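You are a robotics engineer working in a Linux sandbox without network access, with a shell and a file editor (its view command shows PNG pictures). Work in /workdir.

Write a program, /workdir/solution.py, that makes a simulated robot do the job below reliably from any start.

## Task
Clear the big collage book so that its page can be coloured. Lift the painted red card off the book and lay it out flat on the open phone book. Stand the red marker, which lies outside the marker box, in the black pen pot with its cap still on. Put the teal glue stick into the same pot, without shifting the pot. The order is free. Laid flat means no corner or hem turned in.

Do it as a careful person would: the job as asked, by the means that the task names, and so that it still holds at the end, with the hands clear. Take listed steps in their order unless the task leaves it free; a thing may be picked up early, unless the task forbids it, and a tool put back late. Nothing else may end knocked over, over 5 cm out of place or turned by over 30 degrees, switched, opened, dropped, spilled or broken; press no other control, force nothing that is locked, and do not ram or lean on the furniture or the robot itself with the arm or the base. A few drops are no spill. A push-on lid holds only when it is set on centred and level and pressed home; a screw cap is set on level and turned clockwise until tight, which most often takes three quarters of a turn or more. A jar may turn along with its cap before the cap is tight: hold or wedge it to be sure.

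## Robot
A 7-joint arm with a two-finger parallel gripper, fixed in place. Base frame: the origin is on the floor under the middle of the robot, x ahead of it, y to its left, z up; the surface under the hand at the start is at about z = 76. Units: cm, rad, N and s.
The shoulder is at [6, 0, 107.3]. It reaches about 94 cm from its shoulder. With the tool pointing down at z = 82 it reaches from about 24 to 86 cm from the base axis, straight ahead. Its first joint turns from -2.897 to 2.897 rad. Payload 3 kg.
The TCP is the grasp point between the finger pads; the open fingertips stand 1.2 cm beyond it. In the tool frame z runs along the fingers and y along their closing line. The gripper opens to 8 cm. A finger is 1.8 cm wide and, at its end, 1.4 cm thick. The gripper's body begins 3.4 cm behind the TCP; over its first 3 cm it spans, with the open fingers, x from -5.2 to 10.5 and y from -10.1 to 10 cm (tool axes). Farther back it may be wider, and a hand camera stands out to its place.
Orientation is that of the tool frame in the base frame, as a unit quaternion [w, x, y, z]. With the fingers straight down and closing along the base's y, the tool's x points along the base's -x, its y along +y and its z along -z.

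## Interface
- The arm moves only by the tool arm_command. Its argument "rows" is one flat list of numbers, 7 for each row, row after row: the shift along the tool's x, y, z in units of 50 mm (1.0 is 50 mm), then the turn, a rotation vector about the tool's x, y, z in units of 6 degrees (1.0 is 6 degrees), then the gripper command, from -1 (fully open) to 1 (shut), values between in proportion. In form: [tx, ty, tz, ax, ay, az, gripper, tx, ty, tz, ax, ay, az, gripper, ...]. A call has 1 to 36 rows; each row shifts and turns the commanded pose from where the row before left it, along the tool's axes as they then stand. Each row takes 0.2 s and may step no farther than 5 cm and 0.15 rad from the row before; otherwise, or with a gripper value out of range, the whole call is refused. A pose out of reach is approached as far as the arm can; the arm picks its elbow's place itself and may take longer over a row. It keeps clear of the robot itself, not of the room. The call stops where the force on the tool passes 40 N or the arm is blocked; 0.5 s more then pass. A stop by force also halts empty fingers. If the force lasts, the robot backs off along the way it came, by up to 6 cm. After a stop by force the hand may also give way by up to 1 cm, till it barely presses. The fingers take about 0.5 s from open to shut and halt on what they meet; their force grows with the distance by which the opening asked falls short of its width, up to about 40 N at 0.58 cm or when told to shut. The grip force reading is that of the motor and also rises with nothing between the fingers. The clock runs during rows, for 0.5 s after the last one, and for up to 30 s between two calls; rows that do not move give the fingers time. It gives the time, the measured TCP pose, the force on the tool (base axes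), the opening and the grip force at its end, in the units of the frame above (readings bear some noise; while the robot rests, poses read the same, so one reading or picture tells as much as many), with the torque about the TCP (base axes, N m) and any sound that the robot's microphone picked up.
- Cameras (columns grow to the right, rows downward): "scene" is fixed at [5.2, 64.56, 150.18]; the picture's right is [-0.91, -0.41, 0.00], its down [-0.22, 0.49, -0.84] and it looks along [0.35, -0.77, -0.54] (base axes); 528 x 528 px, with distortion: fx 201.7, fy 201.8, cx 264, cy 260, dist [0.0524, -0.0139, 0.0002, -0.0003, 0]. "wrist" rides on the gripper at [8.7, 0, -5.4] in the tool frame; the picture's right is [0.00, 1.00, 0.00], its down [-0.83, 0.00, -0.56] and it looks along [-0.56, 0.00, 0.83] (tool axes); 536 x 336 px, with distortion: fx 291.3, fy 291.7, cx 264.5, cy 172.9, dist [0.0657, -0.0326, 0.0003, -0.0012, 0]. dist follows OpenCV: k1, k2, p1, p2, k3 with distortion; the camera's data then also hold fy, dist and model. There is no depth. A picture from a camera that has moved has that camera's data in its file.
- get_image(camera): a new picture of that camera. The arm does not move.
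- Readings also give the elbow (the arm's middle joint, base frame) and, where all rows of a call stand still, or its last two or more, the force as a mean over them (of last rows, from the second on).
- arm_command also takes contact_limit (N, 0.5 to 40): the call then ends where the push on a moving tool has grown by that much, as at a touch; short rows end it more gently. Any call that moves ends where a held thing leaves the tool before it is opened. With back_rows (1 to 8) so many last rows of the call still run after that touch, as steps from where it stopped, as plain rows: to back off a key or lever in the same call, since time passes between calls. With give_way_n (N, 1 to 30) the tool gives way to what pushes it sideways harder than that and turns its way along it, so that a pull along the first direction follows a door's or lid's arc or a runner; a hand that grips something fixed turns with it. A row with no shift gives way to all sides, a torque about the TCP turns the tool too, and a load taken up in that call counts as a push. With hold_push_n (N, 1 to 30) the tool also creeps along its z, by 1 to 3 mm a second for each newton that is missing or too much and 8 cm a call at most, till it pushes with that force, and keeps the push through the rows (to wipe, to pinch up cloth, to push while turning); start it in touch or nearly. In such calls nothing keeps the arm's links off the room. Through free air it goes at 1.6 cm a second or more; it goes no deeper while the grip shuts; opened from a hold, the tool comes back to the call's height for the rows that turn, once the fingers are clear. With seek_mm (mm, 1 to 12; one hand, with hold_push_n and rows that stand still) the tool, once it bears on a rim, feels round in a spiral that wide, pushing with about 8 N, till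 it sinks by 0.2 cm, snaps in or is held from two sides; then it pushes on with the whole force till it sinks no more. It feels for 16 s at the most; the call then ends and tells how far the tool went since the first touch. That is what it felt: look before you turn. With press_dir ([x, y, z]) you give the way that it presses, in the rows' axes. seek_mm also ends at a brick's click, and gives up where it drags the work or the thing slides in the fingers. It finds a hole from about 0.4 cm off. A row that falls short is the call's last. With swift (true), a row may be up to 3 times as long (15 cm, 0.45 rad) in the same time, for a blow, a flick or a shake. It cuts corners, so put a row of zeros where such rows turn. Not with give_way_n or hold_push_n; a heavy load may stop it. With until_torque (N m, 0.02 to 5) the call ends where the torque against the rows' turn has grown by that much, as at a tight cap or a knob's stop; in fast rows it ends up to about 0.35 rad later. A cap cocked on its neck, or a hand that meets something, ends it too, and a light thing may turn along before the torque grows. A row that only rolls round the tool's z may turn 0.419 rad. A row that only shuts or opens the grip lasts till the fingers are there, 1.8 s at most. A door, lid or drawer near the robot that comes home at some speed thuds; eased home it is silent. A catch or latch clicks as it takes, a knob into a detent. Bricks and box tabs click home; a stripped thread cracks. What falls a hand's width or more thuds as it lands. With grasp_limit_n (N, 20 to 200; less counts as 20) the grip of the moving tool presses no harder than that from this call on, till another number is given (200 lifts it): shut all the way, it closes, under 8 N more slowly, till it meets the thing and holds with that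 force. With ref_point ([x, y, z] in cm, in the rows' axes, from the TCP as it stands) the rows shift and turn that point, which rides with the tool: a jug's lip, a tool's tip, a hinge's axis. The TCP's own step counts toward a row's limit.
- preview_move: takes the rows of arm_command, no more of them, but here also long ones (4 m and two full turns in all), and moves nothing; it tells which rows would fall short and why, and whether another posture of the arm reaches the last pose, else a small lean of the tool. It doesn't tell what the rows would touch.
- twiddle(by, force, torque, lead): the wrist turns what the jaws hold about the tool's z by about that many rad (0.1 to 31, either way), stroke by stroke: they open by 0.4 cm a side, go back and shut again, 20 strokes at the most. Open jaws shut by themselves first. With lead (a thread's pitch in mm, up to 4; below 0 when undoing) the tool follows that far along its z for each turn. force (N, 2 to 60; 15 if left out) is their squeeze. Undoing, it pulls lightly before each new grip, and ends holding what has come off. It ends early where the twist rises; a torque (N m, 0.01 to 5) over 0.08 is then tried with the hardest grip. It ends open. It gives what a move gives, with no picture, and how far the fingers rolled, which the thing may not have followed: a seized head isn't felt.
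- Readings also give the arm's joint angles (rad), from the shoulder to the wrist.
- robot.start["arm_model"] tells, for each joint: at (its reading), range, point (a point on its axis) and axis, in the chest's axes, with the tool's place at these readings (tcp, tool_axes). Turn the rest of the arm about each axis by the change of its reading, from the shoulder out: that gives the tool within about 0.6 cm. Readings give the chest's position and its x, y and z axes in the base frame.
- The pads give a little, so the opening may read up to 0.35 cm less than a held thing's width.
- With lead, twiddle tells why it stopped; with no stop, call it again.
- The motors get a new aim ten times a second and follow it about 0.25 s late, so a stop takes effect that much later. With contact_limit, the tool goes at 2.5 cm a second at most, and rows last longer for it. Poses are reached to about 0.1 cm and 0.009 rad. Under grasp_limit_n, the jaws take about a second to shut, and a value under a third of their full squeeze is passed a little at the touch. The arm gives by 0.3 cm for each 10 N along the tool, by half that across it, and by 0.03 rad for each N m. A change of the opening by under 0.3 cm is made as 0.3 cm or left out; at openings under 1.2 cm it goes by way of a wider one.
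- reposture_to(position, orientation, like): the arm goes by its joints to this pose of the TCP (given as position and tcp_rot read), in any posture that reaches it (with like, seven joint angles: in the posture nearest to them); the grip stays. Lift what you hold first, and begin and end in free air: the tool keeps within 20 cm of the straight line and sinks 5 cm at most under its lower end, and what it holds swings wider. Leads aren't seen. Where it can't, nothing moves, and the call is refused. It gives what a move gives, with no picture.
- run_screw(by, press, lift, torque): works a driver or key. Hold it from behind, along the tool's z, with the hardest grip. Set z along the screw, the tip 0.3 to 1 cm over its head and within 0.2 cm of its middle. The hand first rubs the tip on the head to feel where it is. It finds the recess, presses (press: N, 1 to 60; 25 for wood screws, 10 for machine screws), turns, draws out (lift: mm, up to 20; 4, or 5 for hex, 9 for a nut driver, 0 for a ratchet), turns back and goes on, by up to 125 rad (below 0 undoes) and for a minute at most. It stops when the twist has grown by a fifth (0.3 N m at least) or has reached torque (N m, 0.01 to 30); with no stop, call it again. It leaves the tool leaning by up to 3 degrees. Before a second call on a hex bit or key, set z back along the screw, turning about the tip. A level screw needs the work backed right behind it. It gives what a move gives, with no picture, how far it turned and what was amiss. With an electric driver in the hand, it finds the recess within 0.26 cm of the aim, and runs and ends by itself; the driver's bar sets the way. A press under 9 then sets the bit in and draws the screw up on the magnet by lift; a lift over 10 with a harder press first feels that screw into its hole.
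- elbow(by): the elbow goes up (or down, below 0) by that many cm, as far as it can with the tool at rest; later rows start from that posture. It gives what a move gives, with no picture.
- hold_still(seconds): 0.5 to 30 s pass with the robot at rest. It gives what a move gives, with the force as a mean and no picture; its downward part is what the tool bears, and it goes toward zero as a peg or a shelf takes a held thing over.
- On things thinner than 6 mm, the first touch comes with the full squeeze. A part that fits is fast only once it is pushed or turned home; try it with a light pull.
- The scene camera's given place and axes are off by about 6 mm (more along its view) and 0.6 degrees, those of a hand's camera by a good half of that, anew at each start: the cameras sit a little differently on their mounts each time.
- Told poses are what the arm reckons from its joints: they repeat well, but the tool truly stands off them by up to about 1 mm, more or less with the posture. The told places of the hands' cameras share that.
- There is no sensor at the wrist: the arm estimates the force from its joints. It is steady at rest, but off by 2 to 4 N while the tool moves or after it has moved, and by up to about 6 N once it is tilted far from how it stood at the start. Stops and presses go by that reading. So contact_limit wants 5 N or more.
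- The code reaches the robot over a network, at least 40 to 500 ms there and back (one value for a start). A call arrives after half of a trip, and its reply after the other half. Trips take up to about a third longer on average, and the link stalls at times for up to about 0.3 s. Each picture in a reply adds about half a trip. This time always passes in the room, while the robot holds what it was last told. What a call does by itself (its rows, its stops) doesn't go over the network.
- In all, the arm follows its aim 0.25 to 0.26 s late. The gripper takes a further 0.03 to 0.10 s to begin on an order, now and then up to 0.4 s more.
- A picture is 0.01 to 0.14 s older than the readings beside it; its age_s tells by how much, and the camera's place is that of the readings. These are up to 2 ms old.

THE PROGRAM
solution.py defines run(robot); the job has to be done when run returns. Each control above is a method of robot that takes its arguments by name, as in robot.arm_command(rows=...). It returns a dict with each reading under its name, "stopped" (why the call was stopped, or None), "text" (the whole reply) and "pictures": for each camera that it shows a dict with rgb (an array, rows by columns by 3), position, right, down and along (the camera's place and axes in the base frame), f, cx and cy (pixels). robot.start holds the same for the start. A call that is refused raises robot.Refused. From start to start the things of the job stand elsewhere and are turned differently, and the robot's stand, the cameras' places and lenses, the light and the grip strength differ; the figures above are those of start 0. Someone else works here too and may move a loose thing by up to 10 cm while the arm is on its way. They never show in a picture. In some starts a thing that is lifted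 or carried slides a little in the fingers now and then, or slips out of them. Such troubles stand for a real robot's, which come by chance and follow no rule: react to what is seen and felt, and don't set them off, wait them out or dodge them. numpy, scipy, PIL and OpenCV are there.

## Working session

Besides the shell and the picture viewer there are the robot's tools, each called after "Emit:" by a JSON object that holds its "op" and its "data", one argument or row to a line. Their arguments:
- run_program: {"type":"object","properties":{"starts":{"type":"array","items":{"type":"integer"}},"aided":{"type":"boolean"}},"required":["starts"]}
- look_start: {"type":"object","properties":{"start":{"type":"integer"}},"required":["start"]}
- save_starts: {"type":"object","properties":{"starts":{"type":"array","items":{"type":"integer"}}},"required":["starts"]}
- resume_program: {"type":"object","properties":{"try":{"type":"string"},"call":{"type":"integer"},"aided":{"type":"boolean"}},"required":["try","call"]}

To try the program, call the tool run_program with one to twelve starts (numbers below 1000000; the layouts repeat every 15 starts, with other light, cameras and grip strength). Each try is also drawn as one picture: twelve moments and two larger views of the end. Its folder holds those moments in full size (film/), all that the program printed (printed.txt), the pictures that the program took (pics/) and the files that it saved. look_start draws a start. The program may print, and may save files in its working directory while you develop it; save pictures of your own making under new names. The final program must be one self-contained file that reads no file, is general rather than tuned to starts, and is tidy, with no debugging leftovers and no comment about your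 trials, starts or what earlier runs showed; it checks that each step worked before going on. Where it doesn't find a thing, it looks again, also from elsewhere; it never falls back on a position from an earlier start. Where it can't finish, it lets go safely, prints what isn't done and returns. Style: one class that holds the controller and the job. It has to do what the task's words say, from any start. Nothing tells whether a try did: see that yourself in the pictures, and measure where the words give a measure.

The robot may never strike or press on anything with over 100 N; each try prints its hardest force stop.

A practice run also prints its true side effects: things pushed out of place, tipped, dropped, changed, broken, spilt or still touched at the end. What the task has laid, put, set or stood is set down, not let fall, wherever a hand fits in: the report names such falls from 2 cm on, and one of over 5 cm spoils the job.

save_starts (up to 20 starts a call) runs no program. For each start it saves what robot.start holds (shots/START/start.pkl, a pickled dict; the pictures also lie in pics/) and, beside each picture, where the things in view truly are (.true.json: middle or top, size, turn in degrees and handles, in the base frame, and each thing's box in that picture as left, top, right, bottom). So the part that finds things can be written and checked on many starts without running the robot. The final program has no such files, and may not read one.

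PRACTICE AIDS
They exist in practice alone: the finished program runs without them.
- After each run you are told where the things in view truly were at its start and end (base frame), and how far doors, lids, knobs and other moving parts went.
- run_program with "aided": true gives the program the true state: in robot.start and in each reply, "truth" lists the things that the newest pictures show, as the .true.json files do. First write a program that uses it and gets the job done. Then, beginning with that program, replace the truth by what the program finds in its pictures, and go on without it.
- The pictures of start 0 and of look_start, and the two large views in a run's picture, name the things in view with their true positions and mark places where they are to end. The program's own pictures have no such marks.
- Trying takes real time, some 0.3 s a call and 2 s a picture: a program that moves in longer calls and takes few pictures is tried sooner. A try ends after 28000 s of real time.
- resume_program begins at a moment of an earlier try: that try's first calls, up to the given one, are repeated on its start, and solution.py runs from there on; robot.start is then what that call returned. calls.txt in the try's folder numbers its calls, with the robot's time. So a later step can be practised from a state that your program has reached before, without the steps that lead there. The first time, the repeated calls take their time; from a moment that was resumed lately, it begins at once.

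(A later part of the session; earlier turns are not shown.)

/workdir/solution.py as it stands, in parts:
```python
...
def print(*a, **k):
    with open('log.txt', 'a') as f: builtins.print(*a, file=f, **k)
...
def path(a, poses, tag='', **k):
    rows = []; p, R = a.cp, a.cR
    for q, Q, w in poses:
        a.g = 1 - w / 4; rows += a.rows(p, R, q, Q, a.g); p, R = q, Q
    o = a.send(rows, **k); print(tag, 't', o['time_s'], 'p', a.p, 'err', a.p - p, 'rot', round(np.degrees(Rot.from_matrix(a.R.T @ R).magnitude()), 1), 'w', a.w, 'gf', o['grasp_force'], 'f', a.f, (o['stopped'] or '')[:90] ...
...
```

View /workdir/dev/m.png

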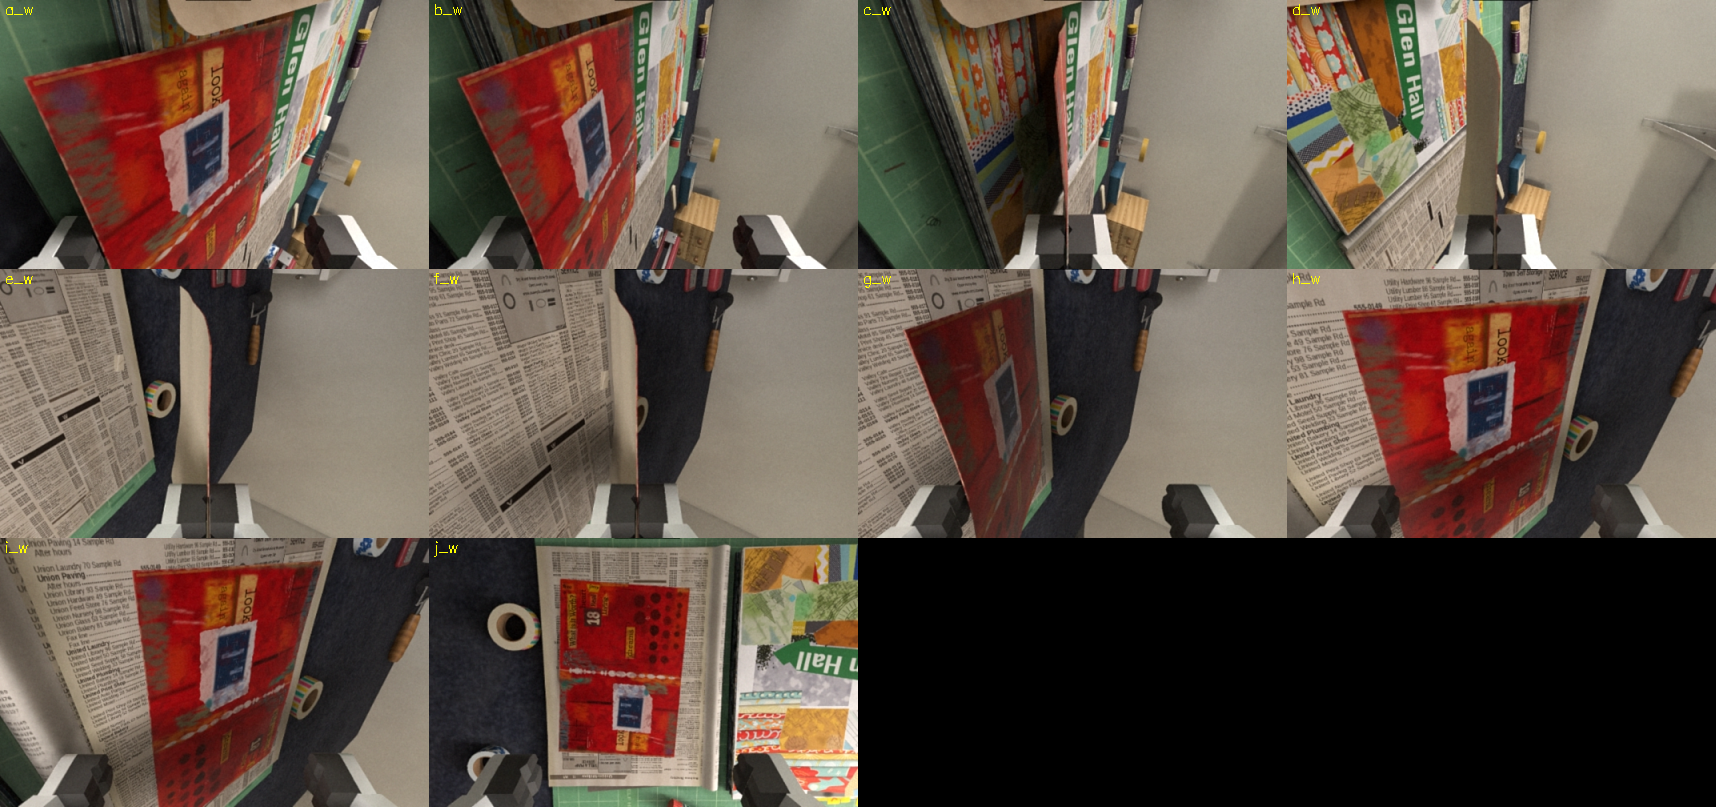

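```bash
mkdir -p /workdir/src; cd /workdir; cat > src/a_head.py <<'E'
"""Clears the collage book: the card onto the phone book, glue stick and marker into the pot.

Lengths are in cm and angles in degrees, unless they are joint angles. Places are in the base frame.
"""
import cv2
import numpy as np
from scipy.spatial.transform import Rotation

DESK = 76.0
TRAVEL = DESK + 30.0
UP = np.array([0.0, 0.0, 1.0])

# The hand, in the tool frame.
OPEN = 8.0
TIP = 1.23
CAMERA = np.array([8.7, 0.0, -5.4])
SIGHT = 24.0
CLEAR_ROWS = 240


def turn(axis, degrees):
    return Rotation.from_euler(axis, degrees, degrees=True).as_matrix()


def toward(heading):
    """The level unit vector of a heading."""
    return np.array([np.cos(np.radians(heading)), np.sin(np.radians(heading)), 0.0])


def heading_of(vector):
    return float(np.degrees(np.arctan2(vector[1], vector[0])))


def tool(heading, pitch=0.0, roll=0.0):
    """Fingers down with the camera behind them; pitch swings them toward the heading."""
    return turn("z", heading) @ np.diag([-1.0, 1.0, -1.0]) @ turn("y", -pitch) @ turn("x", roll)


E
cat > src/b_arm.py <<'E'
    # ---------------------------------------------------------------- the arm

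    def note(self, reply):
        w, x, y, z = reply["tcp_rot"]
        self.position = np.array(reply["position"], float)
        self.rotation = Rotation.from_quat([x, y, z, w]).as_matrix()
        self.width = reply["gripper_width"]
        self.joints = np.array(reply["joint angles"], float)

    def follow(self, poses, step=4.0, swing=0.14, **options):
        """Goes through poses (place, rotation, opening) and tells whether it got to the last."""
        rows, aims = [], []
        place, rotation = self.aim
        for goal, goal_rotation, opening in poses:
            spin = Rotation.from_matrix(rotation.T @ goal_rotation).as_rotvec()
            shift = goal - place
            count = int(max(np.linalg.norm(shift) / step, np.linalg.norm(spin) / swing)) + 1
            for _ in range(count):
                rows.append([*(rotation.T @ shift / count / 5), *(np.degrees(spin) / count / 6),
                             1 - opening / 4])
                place = place + shift / count
                rotation = rotation @ Rotation.from_rotvec(spin / count).as_matrix()
                aims.append((place, rotation))
            self.opening = opening
        for first in range(0, len(rows), 36):
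            batch = rows[first:first + 36]
            reply = self.robot.arm_command(rows=np.ravel(batch).tolist(), **options)
            self.note(reply)
            self.aim = aims[first + len(batch) - 1]
            arrived = not reply["stopped"] and self.is_at(*self.aim)
            if not arrived or "hold_push_n" in options:
                self.aim = self.position, self.rotation
            if not arrived:
                return False
        return True

    def is_at(self, place, rotation):
        askew = Rotation.from_matrix(self.rotation.T @ rotation).magnitude()
        return np.linalg.norm(self.position - place) < 0.8 and askew < 0.06

    def move(self, place, rotation=None, **options):
        rotation = self.aim[1] if rotation is None else rotation
        return self.follow([(np.array(place, float), rotation, self.opening)], **options)

    def shift(self, by, **options):
        return self.move(self.aim[0] + by, **options)

    def set_jaws(self, opening, rows=3):
        """Opens or shuts the jaws evenly over so many rows."""
        start = self.width if opening > self.width else opening
        stages = np.linspace(start, opening, rows + 1)[1:]
        return self.follow([(*self.aim, stage) for stage in stages])

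    def touch_down(self, lowest):
        """Sinks slowly to that height at most, and tells whether it met something."""
        return not self.move([*self.aim[0][:2], lowest], step=0.1, contact_limit=5)

    def rise(self):
        if self.aim[0][2] < TRAVEL - 1:
            self.move([*self.aim[0][:2], TRAVEL])

    def travel(self, place, rotation, posture):
        """Goes to a pose from above, with the arm near the given posture."""
        self.rise()
        above = np.array([*place[:2], max(place[2], TRAVEL)])
        x, y, z, w = Rotation.from_matrix(rotation).as_quat().tolist()
        try:
            self.note(self.robot.reposture_to(position=above.tolist(), orientation=[w, x, y, z],
                                              like=posture.tolist()))
        except self.robot.Refused:
            return self.move(above, rotation) and self.move(place)
        self.aim = self.position, self.rotation
        return self.is_at(above, rotation) and self.move(place, rotation)

    def forward(self, angles):
        """For each set of joint angles: the joints' places and axes, the TCP and its rotation."""
        rotation = np.tile(np.eye(3), (len(angles), 1, 1))
        origin = np.tile(self.chest, (len(angles), 1))
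        places, axes = [], []
        for joint, (point, axis) in enumerate(zip(self.model["point"], self.model["axis"])):
            places.append(origin + rotation @ point)
            axes.append(rotation @ axis)
            change = angles[:, joint] - self.model["at"][joint]
            rotation = rotation @ Rotation.from_rotvec(np.outer(change, axis)).as_matrix()
            origin = places[-1] - rotation @ point
        return (np.stack(places, 1), np.stack(axes, 1), origin + rotation @ self.model["tcp"],
                rotation @ self.model["tool_axes"].T)

    def posture(self, place, rotation):
        """The joint angles for a pose that keep farthest from the limits, and how far that is."""
        low, high = self.model["range"].T.copy()
        low[5] = 0.0
        low[2], high[2] = -1.2, 1.2
        bearing = np.radians(heading_of(place))
        angles = np.array([[bearing, 0.3, 0.0, 2.0, forearm, 1.0, wrist]
                           for forearm in (-1.6, 0.0, 1.6) for wrist in (-2.4, -0.8, 0.8)])
        for tries_left in range(50, 0, -1):
            places, axes, tcp, reached = self.forward(angles)
            spin = Rotation.from_matrix(rotation @ reached.transpose(0, 2, 1)).as_rotvec()
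            error = np.hstack([(place - tcp) / 30, spin])[..., None]
            motion = np.concatenate([np.cross(axes, tcp[:, None] - places) / 30, axes], 2)
            jacobian = motion.transpose(0, 2, 1)
            inverse = motion @ np.linalg.inv(jacobian @ motion + 1e-4 * np.eye(6))
            inward = np.exp(np.minimum(low - angles, 0) / 0.2) - np.exp(np.minimum(angles - high, 0) / 0.2)
            inward[:, 2] -= 0.2 * angles[:, 2]
            inward = inward[..., None] * (0.5 if tries_left > 6 else 0.0)
            change = (inward + inverse @ (error - jacobian @ inward))[..., 0]
            angles += change * (0.3 / np.maximum(np.abs(change).max(1, keepdims=True), 0.3))
        spare = np.minimum(angles - low, high - angles).min(1)
        spare[np.abs(error).max((1, 2)) > 5e-3] = -1.0
        best = np.argmax(np.minimum(spare, 0.5) - 0.01 * np.abs(angles - self.joints).sum(1))
        return angles[best], spare[best]

E
cat > src/c_look.py <<'E'
    # ---------------------------------------------------------------- the camera

    def snap(self):
        return self.robot.get_image(camera="wrist")["pictures"]["wrist"]

    def look(self, target, distance, heading=None, slant=0.0):
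        """A picture of a place, taken from above or, if that is far out, from nearer the robot."""
        bearing = heading_of(target)
        slant += np.clip(np.hypot(*target[:2]) - 62.0, 0.0, 30.0) * 1.3
        for way in (bearing if heading is None else heading, bearing, bearing + 60, bearing - 60):
            rotation = tool(way, slant - SIGHT)
            ray = toward(way) * np.sin(np.radians(slant)) - UP * np.cos(np.radians(slant))
            place = target - ray * distance - rotation @ CAMERA
            posture, spare = self.posture(place, rotation)
            if spare < 0.1:
                continue
            near = np.abs(posture - self.joints).max() < 1.0
            if near and min(place[2], self.aim[0][2]) > DESK + 17:
                self.move(place, rotation)
            else:
                self.travel(place, rotation, posture)
            break
        return self.snap()

E
cat > dev/collect.py <<'E'
import pickle
class Dev(Job):
    def __init__(self, robot):
        self.robot = robot; self.note(robot.start); self.aim = self.position, self.rotation; self.opening = OPEN
        self.model = {k: np.array(v, float) for k, v in robot.start["arm_model"].items()}
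        self.chest = np.array(robot.start["chest position"], float); self.truth = {}; self.n = 0; self.tag = ''
        for t in robot.start['truth']: self.truth[t['name']] = t
    def snap(self):
        o = self.robot.get_image(camera="wrist"); pic = o["pictures"]["wrist"]
        for t in o['truth']: self.truth[t['name']] = t
        pickle.dump((pic, self.position, self.rotation, dict(self.truth)), open(f'{self.n:02d}_{self.tag}.pkl', 'wb')); self.n += 1
        with open('log.txt', 'a') as f: print(self.tag, o['time_s'], self.position, self.joints, file=f)
        return pic
def run(robot):
    j = Dev(robot); j.tag = 'survey'
    for r, b in [(68, 25), (40, 25), (45, 60), (68, 55), (68, -5)]:
        j.look(toward(b) * r + UP * DESK, 48)
    T = lambda n, k='centre': np.array(j.truth[n][k], float)
    j.tag = 'phone'; j.look(T('open phone book', 'top'), 38, 0)
    j.tag = 'glue'; j.look(T('teal glue stick'), 24)
    j.tag = 'card'; j.look(T('painted red card'), 32, 0); j.look(T('painted red card'), 32, 90)
    j.tag = 'marker'; j.look(T('red marker'), 27)
    j.tag = 'pot'; j.look(T('pen pot'), 25)
E
(cat src/a_head.py; echo "class Job:"; cat src/b_arm.py src/c_look.py dev/collect.py) > solution.py
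python3 - <<'E'
import pickle,time,numpy as np,sys
sys.path.insert(0,'/workdir'); import solution as S
class R: start=pickle.load(open('/workdir/shots/0/start.pkl','rb'))
R.start['truth']=[]
j=S.Dev(R); np.set_printoptions(precision=2,suppress=True)
t=time.time()
for p,Rm in [([50.2,38.5,81.3],S.tool(-90,0,-51)),([50.2,38.5,81.3],S.tool(90,0,51)),([82.5,21.9,77.9],S.tool(243,-38)),([36.8,29,85],S.tool(0,32)),([42.65,4.26,108.45],S.tool(0)),([68.6,18.5,87],S.tool(-180,0,-60))]:
    print(j.posture(np.array(p),Rm))
print(time.time()-t)
E
```

```text
(array([ 0.75,  0.51,  0.06,  2.17, -1.93,  0.66, -2.15]), np.float64(0.6581931725976873))
(array([ 0.74,  0.51,  0.06,  2.17, -1.93,  0.66,  0.99]), np.float64(0.6598608006801003))
(array([ 0.26,  1.07, -0.04,  1.27,  1.06,  0.6 ,  1.45]), np.float64(0.6036448456735266))
(array([ 0.62,  0.1 ,  0.12,  2.65, -1.67,  0.38,  2.33]), np.float64(-0.2489431947665146))
(array([ 0.11, -0.57,  0.  ,  2.59,  0.  ,  1.12,  0.11]), np.float64(0.4487472382772557))
(array([ 0.52,  0.92,  0.01,  1.3 , -0.85,  1.62, -2.32]), np.float64(0.8057973796010576))
0.07226037979125977
```

Emit:
{"op": "run_program", "data": {
  "starts": [15,17,19,22],
  "aided": true
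}}

```text
start 15: the program crashed; ended at 4 s after 3 calls; force stops 0; side effects: none; picture: runs/017_start15/film.png
truly, at the start (base frame, cm): painted red card middle [70.0, 23.2, 78.2], its own corners [[62.8, 33.1, 78.1], [63.0, 13.1, 78.1], [77.2, 13.3, 78.1], [77.0, 33.3, 78.1]], 100% lying open; open phone book top [70.1, -0.4, 77.0], turned -90.0 degrees; red marker middle [46.9, 40.0, 76.9], turned -87.0 degrees; pot top [32.3, 12.5, 76.4], turned -88.0 degrees; teal glue stick middle [88.6, 8.8, 77.3], turned 153.0 degrees; pen pot middle [32.3, 12.5, 80.9], turned -88.0 degrees; striped paper tape middle [64.5, -12.7, 76.7], turned -90.0 degrees; torn snippet of cream paper middle [71.9, -7.4, 77.0], its own corners [[71.2, -6.6, 77.0], [71.0, -7.7, 77.0], [72.6, -8.1, 77.0], [72.9, -7.0, 77.0]], 100% lying open; top page of the phone book middle [70.1, -0.4, 77.0], its own corners [[56.4, 9.1, 77.0], [56.1, -9.6, 77.0], [83.8, -9.9, 77.0], [84.1, 8.7, 77.0]], 100% lying open; old phone book middle [70.5, 0.5, 77.0], turned -90.0 degrees
truly, at the end (base frame, cm): painted red card middle [70.0, 23.2, 78.2], its own corners [[62.8, 33.1, 78.1], [63.0, 13.1, 78.1], [77.2, 13.3, 78.1], [77.0, 33.3, 78.1]], 100% lying open; open phone book top [70.1, -0.4, 77.0], turned -90.0 degrees; red marker middle [46.9, 40.0, 76.9], turned -87.0 degrees; pot top [32.3, 12.5, 76.4], turned -88.0 degrees; teal glue stick middle [88.6, 8.8, 77.3], turned 153.0 degrees; pen pot middle [32.3, 12.5, 80.9], turned -88.0 degrees; tuck flap of the marker box middle [66.0, 31.2, 78.8], turned to 94.0 degrees (shut 0.0, open 90.0); cap of the blue marker middle [59.4, 36.0, 79.0], turned 0.0 degrees; cap of the orange marker middle [61.2, 36.0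, 79.0], turned 1.0 degrees; cap of the purple marker middle [63.2, 36.0, 79.0], turned -179.0 degrees; cap of the brown marker middle [65.0, 36.1, 79.0], turned 0.0 degrees; cap of the green marker middle [57.6, 35.9, 79.0], turned -179.0 degrees; cap of the pink marker middle [66.8, 36.1, 79.0], turned 1.0 degrees; lid of the marker box middle [66.0, 32.9, 78.4], turned to 74.0 degrees (shut 0.0, open 180.0); cap of the teal marker middle [70.7, 36.2, 79.0], turned 0.0 degrees; cap of the yellow marker middle [72.4, 36.2, 79.0], turned 1.0 degrees
truly, parts that move: tuck flap of the marker box turns from 0 (shut) to 90 (open) degrees: 94 at the start, 94 to 94 on the way, 94 at the end; lid of the marker box turns from 0 (shut) to 180 (open) degrees: 74 at the start, 74 to 74 on the way, 74 at the end
Traceback (most recent call last):
  File "solution.py", line 193, in run
    j.look(toward(b) * r + UP * DESK, 48)
    ~~~~~~^^^^^^^^^^^^^^^^^^^^^^^^^^^^^^^
  File "solution.py", line 175, in look
    return self.snap()
           ~~~~~~~~~^^
  File "solution.py", line 188, in snap
    with open('log.txt', 'a') as f: print(self.tag, o['time_s'], self.position, self.joints, file=f)
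                                                    ~^^^^^^^^^^
KeyError: 'time_s'

start 17: the program crashed; ended at 5 s after 3 calls; force stops 0; side effects: none; picture: runs/017_start17/film.png
truly, at the start (base frame, cm): painted red card middle [65.0, 33.2, 78.2], its own corners [[57.9, 43.1, 78.1], [58.0, 23.1, 78.1], [72.2, 23.3, 78.1], [72.0, 43.2, 78.1]], 100% lying open; open phone book top [65.1, 9.6, 77.0], turned -90.0 degrees; red marker middle [42.0, 50.0, 76.9], turned -87.0 degrees; pot top [27.3, 40.0, 76.4], turned -16.0 degrees; teal glue stick middle [83.6, 18.8, 77.3], turned 153.0 degrees; pen pot middle [27.3, 40.0, 80.9], turned -16.0 degrees; cap of the red marker middle [47.1, 50.0, 77.1], turned -87.0 degrees; cap of the green marker middle [52.6, 45.9, 79.0], turned -179.0 degrees
truly, at the end (base frame, cm): painted red card middle [65.0, 33.2, 78.2], its own corners [[57.9, 43.1, 78.1], [58.0, 23.1, 78.1], [72.2, 23.3, 78.1], [72.0, 43.2, 78.1]], 100% lying open; open phone book top [65.1, 9.6, 77.0], turned -90.0 degrees; red marker middle [42.0, 50.0, 76.9], turned -87.0 degrees; pot top [27.3, 40.0, 76.4], turned -16.0 degrees; teal glue stick middle [83.6, 18.8, 77.3], turned 153.0 degrees; pen pot middle [27.3, 40.0, 80.9], turned -16.0 degrees; quilt page of the glue book middle [65.7, 33.7, 78.1], turned to -0.0 degrees (shut 0.0, open 180.0); second page of the glue book middle [65.7, 33.7, 78.0], turned to -0.0 degrees (shut 0.0, open 180.0); third page of the glue book middle [65.7, 33.7, 77.9], turned to -0.0 degrees (shut 0.0, open 180.0); tuck flap of the marker box middle [61.0, 41.2, 78.8], turned to 94.0 degrees (shut 0.0, open 90.0); big glue book middle [66.3, 33.7, 77.1], turned -90.0 degrees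; lid of the marker box middle [61.0, 42.9, 78.4], turned to 74.0 degrees (shut 0.0, open 180.0); cap of the brown marker middle [60.0, 46.1, 79.0], turned 0.0 degrees; cap of the pink marker middle [61.8, 46.1, 79.0], turned 1.0 degrees; green cutting mat middle [69.8, 30.0, 76.1], turned -90.0 degrees; cap of the teal marker middle [65.7, 46.2, 79.0], turned 0.0 degrees
truly, parts that move: quilt page of the glue book turns from 0 (shut) to 180 (open) degrees: -0 at the start, -0 to -0 on the way, -0 at the end; second page of the glue book turns from 0 (shut) to 180 (open) degrees: -0 at the start, -0 to -0 on the way, -0 at the end; third page of the glue book turns from 0 (shut) to 180 (open) degrees: -0 at the start, -0 to -0 on the way, -0 at the end; tuck flap of the marker box turns from 0 (shut) to 90 (open) degrees: 94 at the start, 94 to 94 on the way, 94 at the end; lid of the marker box turns from 0 (shut) to 180 (open) degrees: 74 at the start, 74 to 74 on the way, 74 at the end
Traceback (most recent call last):
  File "solution.py", line 193, in run
    j.look(toward(b) * r + UP * DESK, 48)
    ~~~~~~^^^^^^^^^^^^^^^^^^^^^^^^^^^^^^^
  File "solution.py", line 175, in look
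    return self.snap()
           ~~~~~~~~~^^
  File "solution.py", line 188, in snap
    with open('log.txt', 'a') as f: print(self.tag, o['time_s'], self.position, self.joints, file=f)
                                                    ~^^^^^^^^^^
KeyError: 'time_s'

start 19: the program crashed; ended at 3 s after 2 calls; force stops 0; side effects: none; picture: runs/017_start19/film.png
truly, at the start (base frame, cm): painted red card middle [65.0, 48.2, 78.2], its own corners [[57.8, 58.1, 78.1], [58.0, 38.1, 78.1], [72.2, 38.3, 78.1], [72.0, 58.3, 78.1]], 100% lying open; open phone book top [65.1, 24.6, 77.0], turned -90.0 degrees; red marker middle [41.9, 65.0, 76.9], turned -87.0 degrees; pot top [28.1, 29.7, 76.4], turned 25.0 degrees; teal glue stick middle [83.6, 33.8, 77.3], turned 153.0 degrees; pen pot middle [28.1, 29.7, 80.9], turned 25.0 degrees; rubber brayer middle [59.4, -23.0, 77.2], turned -90.0 degrees; roller of the brayer middle [67.0, -23.0, 77.6], turned to 0.0 degrees (shut 0.0, open 360.0)
truly, at the end (base frame, cm): painted red card middle [65.0, 48.2, 78.2], its own corners [[57.8, 58.1, 78.1], [58.0, 38.1, 78.1], [72.2, 38.3, 78.1], [72.0, 58.3, 78.1]], 100% lying open; open phone book top [65.1, 24.6, 77.0], turned -90.0 degrees; red marker middle [41.9, 65.0, 76.9], turned -87.0 degrees; pot top [28.1, 29.7, 76.4], turned 25.0 degrees; teal glue stick middle [83.6, 33.8, 77.3], turned 153.0 degrees; pen pot middle [28.1, 29.7, 80.9], turned 25.0 degrees; top page of the phone book middle [65.1, 24.6, 77.0], its own corners [[51.4, 34.1, 77.0], [51.1, 15.4, 77.0], [78.8, 15.1, 77.0], [79.1, 33.7, 77.0]], 100% lying open; old phone book middle [65.5, 25.5, 77.0], turned -90.0 degrees; torn snippet of cream paper middle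 [66.9, 17.6, 77.0], its own corners [[66.2, 18.4, 77.0], [66.0, 17.3, 77.0], [67.6, 16.9, 77.0], [67.9, 18.0, 77.0]], 100% lying open; striped paper tape middle [59.5, 12.3, 76.7], turned -90.0 degrees; quilt page of the glue book middle [65.7, 48.7, 78.1], turned to -0.0 degrees (shut 0.0, open 180.0); second page of the glue book middle [65.7, 48.7, 78.0], turned to -0.0 degrees (shut 0.0, open 180.0); third page of the glue book middle [65.7, 48.7, 77.9], turned to -0.0 degrees (shut 0.0, open 180.0); knob of the teal glue stick middle [81.9, 30.5, 77.3], turned to 180.0 degrees (shut 0.0, open 720.0); green cutting mat middle [69.8, 45.0, 76.1], turned -90.0 degrees; big glue book middle [66.3, 48.7, 77.1], turned -90.0 degrees
truly, parts that move: roller of the brayer turns from 0 (shut) to 360 (open) degrees: 0 at the start, 0 to 0 on the way, 0 at the end; quilt page of the glue book turns from 0 (shut) to 180 (open) degrees: -0 at the start, -0 to -0 on the way, -0 at the end; second page of the glue book turns from 0 (shut) to 180 (open) degrees: -0 at the start, -0 to -0 on the way, -0 at the end; third page of the glue book turns from 0 (shut) to 180 (open) degrees: -0 at the start, -0 to -0 on the way, -0 at the end; knob of the teal glue stick turns from 0 (shut) to 720 (open) degrees: 180 at the start, 180 to 180 on the way, 180 at the end
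Traceback (most recent call last):
  File "solution.py", line 193, in run
    j.look(toward(b) * r + UP * DESK, 48)
    ~~~~~~^^^^^^^^^^^^^^^^^^^^^^^^^^^^^^^
  File "solution.py", line 175, in look
    return self.snap()
           ~~~~~~~~~^^
  File "solution.py", line 188, in snap
    with open('log.txt', 'a') as f: print(self.tag, o['time_s'], self.position, self.joints, file=f)
                                                    ~^^^^^^^^^^
KeyError: 'time_s'

start 22: the program crashed; ended at 4 s after 3 calls; force stops 0; side effects: none; picture: runs/017_start22/film.png
truly, at the start (base frame, cm): painted red card middle [65.0, 38.2, 78.2], its own corners [[57.9, 48.1, 78.1], [58.0, 28.1, 78.1], [72.2, 28.3, 78.1], [72.0, 48.2, 78.1]], 100% lying open; open phone book top [65.1, 14.6, 77.0], turned -90.0 degrees; red marker middle [42.0, 55.0, 76.9], turned -87.0 degrees; pot top [38.2, 45.7, 76.4], turned 68.0 degrees; teal glue stick middle [83.6, 23.8, 77.3], turned 153.0 degrees; pen pot middle [38.2, 45.7, 80.9], turned 68.0 degrees; top page of the phone book middle [65.1, 14.6, 77.0], its own corners [[51.4, 24.0, 77.0], [51.1, 5.4, 77.0], [78.8, 5.1, 77.0], [79.1, 23.7, 77.0]], 100% lying open; old phone book middle [65.5, 15.5, 77.0], turned -90.0 degrees; quilt page of the glue book middle [65.7, 38.7, 78.1], turned to -0.0 degrees (shut 0.0, open 180.0); cap of the green marker middle [52.6, 50.9, 79.0], turned -179.0 degrees; second page of the glue book middle [65.7, 38.7, 78.0], turned to -0.0 degrees (shut 0.0, open 180.0); third page of the glue book middle [65.7, 38.7, 77.9], turned to -0.0 degrees (shut 0.0, open 180.0); cap of the blue marker middle [54.4, 51.0, 79.0], turned 0.0 degrees; striped paper tape middle [59.5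, 2.3, 76.7], turned -90.0 degrees; tuck flap of the marker box middle [61.0, 46.2, 78.8], turned to 94.0 degrees (shut 0.0, open 90.0); big glue book middle [66.3, 38.7, 77.1], turned -90.0 degrees
truly, at the end (base frame, cm): painted red card middle [65.0, 38.2, 78.2], its own corners [[57.9, 48.1, 78.1], [58.0, 28.1, 78.1], [72.2, 28.3, 78.1], [72.0, 48.2, 78.1]], 100% lying open; open phone book top [65.1, 14.6, 77.0], turned -90.0 degrees; red marker middle [42.0, 55.0, 76.9], turned -87.0 degrees; pot top [38.2, 45.7, 76.4], turned 68.0 degrees; teal glue stick middle [83.6, 23.8, 77.3], turned 153.0 degrees; pen pot middle [38.2, 45.7, 80.9], turned 68.0 degrees; quilt page of the glue book middle [65.7, 38.7, 78.1], turned to -0.0 degrees (shut 0.0, open 180.0); second page of the glue book middle [65.7, 38.7, 78.0], turned to -0.0 degrees (shut 0.0, open 180.0); third page of the glue book middle [65.7, 38.7, 77.9], turned to -0.0 degrees (shut 0.0, open 180.0); big glue book middle [66.3, 38.7, 77.1], turned -90.0 degrees; tuck flap of the marker box middle [61.0, 46.2, 78.8], turned to 94.0 degrees (shut 0.0, open 90.0); green cutting mat middle [69.8, 35.0, 76.1], turned -90.0 degrees; old phone book middle [65.5, 15.5, 77.0], turned -90.0 degrees; top page of the phone book middle [65.1, 14.6, 77.0], its own corners [[51.4, 24.0, 77.0], [51.1, 5.4, 77.0], [78.8, 5.1, 77.0], [79.1, 23.7, 77.0]], 100% lying open; lid of the marker box middle [61.0, 47.9, 78.4], turned to 74.0 degrees (shut 0.0, open 180.0); cap of the brown marker middle [60.0, 51.1, 79.0], turned 0.0 degrees
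truly, parts that move: quilt page of the glue book turns from 0 (shut) to 180 (open) degrees: -0 at the start, -0 to -0 on the way, -0 at the end; second page of the glue book turns from 0 (shut) to 180 (open) degrees: -0 at the start, -0 to -0 on the way, -0 at the end; third page of the glue book turns from 0 (shut) to 180 (open) degrees: -0 at the start, -0 to -0 on the way, -0 at the end; tuck flap of the marker box turns from 0 (shut) to 90 (open) degrees: 94 at the start, 94 to 94 on the way, 94 at the end; lid of the marker box turns from 0 (shut) to 180 (open) degrees: 74 at the start, 74 to 74 on the way, 74 at the end
Traceback (most recent call last):
  File "solution.py", line 193, in run
    j.look(toward(b) * r + UP * DESK, 48)
    ~~~~~~^^^^^^^^^^^^^^^^^^^^^^^^^^^^^^^
  File "solution.py", line 175, in look
    return self.snap()
           ~~~~~~~~~^^
  File "solution.py", line 188, in snap
    with open('log.txt', 'a') as f: print(self.tag, o['time_s'], self.position, self.joints, file=f)
                                                    ~^^^^^^^^^^
KeyError: 'time_s'
```

```bash
cd /workdir; d=$(ls -dt runs/*/|head -1); cat $d/log.txt; cat > dev/pm.py <<'E'
import sys,pickle,cv2,numpy as np
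cols=int(sys.argv[1]); sc=float(sys.argv[2]); ims=[]
for f in sys.argv[3:]:
    a=pickle.load(open(f,'rb'))[0]['rgb'][:,:,::-1]; a=cv2.resize(a,None,fx=sc,fy=sc,interpolation=cv2.INTER_AREA)
    cv2.putText(a,'/'.join(f.split('/')[-2:])[4:-4],(4,14),0,0.45,(0,255,255),1); ims.append(a)
while len(ims)%cols: ims.append(ims[0]*0)
cv2.imwrite('/workdir/dev/m.png',np.vstack([np.hstack(ims[i:i+cols]) for i in range(0,len(ims),cols)]))
E
python3 dev/pm.py 4 0.75 runs/017_start15/*.pkl runs/017_start22/0[01789]*.pkl
```

```text
(no output)
```

View /workdir/dev/m.png

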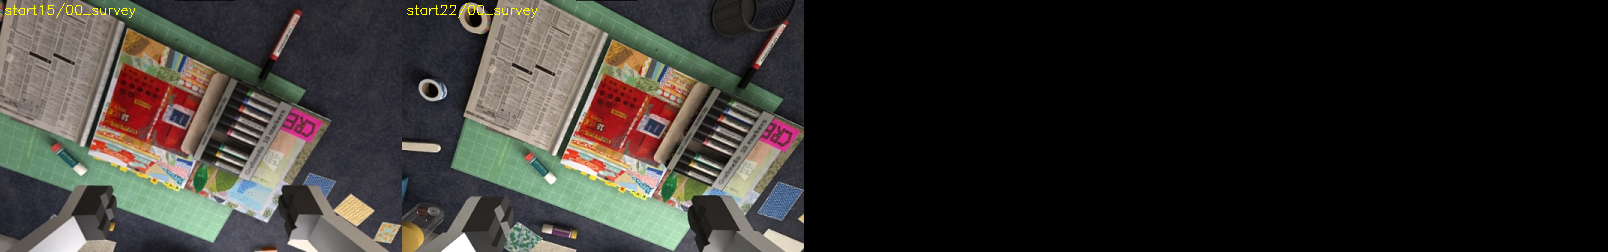

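```bash
cd /workdir; sed -i "s/print(self.tag, o\['time_s'\], /print(self.tag, /" dev/collect.py
(cat src/a_head.py; echo "class Job:"; cat src/b_arm.py src/c_look.py dev/collect.py) > solution.py
python3 - <<'E'
import pickle,numpy as np
from scipy.spatial.transform import Rotation as Rot
np.set_printoptions(precision=2,suppress=True)
for k in range(15):
    s=pickle.load(open(f'shots/{k}/start.pkl','rb')); q=s['tcp_rot']; R=Rot.from_quat([*q[1:],q[0]]).as_matrix(); p=s['pictures']['wrist']
    print(k,R.T@(np.array(p['position'])-s['position']),R.T@p['along'],R.T@p['right'],p['f'],p['cx'],p['cy'],p['rgb'].shape,s['position'][2],s['chest position'])
E
```

```text
0 [ 8.57 -0.01 -5.31] [-0.56 -0.    0.83] [-0.  1.  0.] 291.3 264.5 172.9 (336, 536, 3) 108.45 [-0.01, 0.0, 107.3]
1 [ 8.72 -0.07 -5.28] [-0.56 -0.    0.83] [0. 1. 0.] 291.3 264.5 172.9 (336, 536, 3) 117.18 [-0.01, -0.0, 107.3]
2 [ 8.62  0.05 -5.26] [-0.56 -0.    0.83] [-0.  1.  0.] 291.3 264.5 172.9 (336, 536, 3) 108.28 [0.01, -0.01, 107.29]
3 [ 8.69  0.03 -5.29] [-0.56  0.    0.83] [0. 1. 0.] 291.3 264.5 172.9 (336, 536, 3) 114.82 [0.01, -0.01, 107.3]
4 [ 8.66 -0.07 -5.29] [-0.56 -0.    0.83] [-0.  1.  0.] 291.3 264.5 172.9 (336, 536, 3) 114.05 [-0.01, 0.01, 107.29]
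5 [ 8.62 -0.03 -5.29] [-0.56 -0.    0.83] [-0.  1.  0.] 291.3 264.5 172.9 (336, 536, 3) 110.01 [-0.0, -0.0, 107.3]
6 [ 8.74 -0.03 -5.3 ] [-0.56  0.    0.83] [-0.  1. -0.] 291.3 264.5 172.9 (336, 536, 3) 107.74 [0.01, -0.01, 107.31]
7 [ 8.69  0.1  -5.29] [-0.56 -0.    0.83] [-0.  1.  0.] 291.3 264.5 172.9 (336, 536, 3) 117.83 [-0.0, -0.0, 107.3]
8 [ 8.73  0.04 -5.27] [-0.56  0.    0.83] [ 0.  1. -0.] 291.3 264.5 172.9 (336, 536, 3) 113.65 [0.0, 0.0, 107.28]
9 [ 8.57 -0.05 -5.3 ] [-0.56  0.    0.83] [-0.  1. -0.] 291.3 264.5 172.9 (336, 536, 3) 111.22 [0.02, -0.01, 107.3]
10 [ 8.59 -0.03 -5.29] [-0.56  0.    0.83] [0. 1. 0.] 291.3 264.5 172.9 (336, 536, 3) 108.82 [-0.0, -0.0, 107.3]
11 [ 8.72 -0.06 -5.29] [-0.56  0.    0.83] [-0.  1. -0.] 291.3 264.5 172.9 (336, 536, 3) 110.0 [-0.01, 0.01, 107.3]
12 [ 8.62  0.08 -5.28] [-0.56  0.    0.83] [-0.  1. -0.] 291.3 264.5 172.9 (336, 536, 3) 108.28 [-0.01, -0.0, 107.3]
13 [ 8.66  0.07 -5.28] [-0.56  0.    0.83] [ 0.  1. -0.] 291.3 264.5 172.9 (336, 536, 3) 117.57 [0.01, 0.01, 107.29]
14 [ 8.73 -0.03 -5.3 ] [-0.56  0.    0.83] [ 0.  1. -0.] 291.3 264.5 172.9 (336, 536, 3) 111.22 [-0.01, -0.02, 107.31]
```

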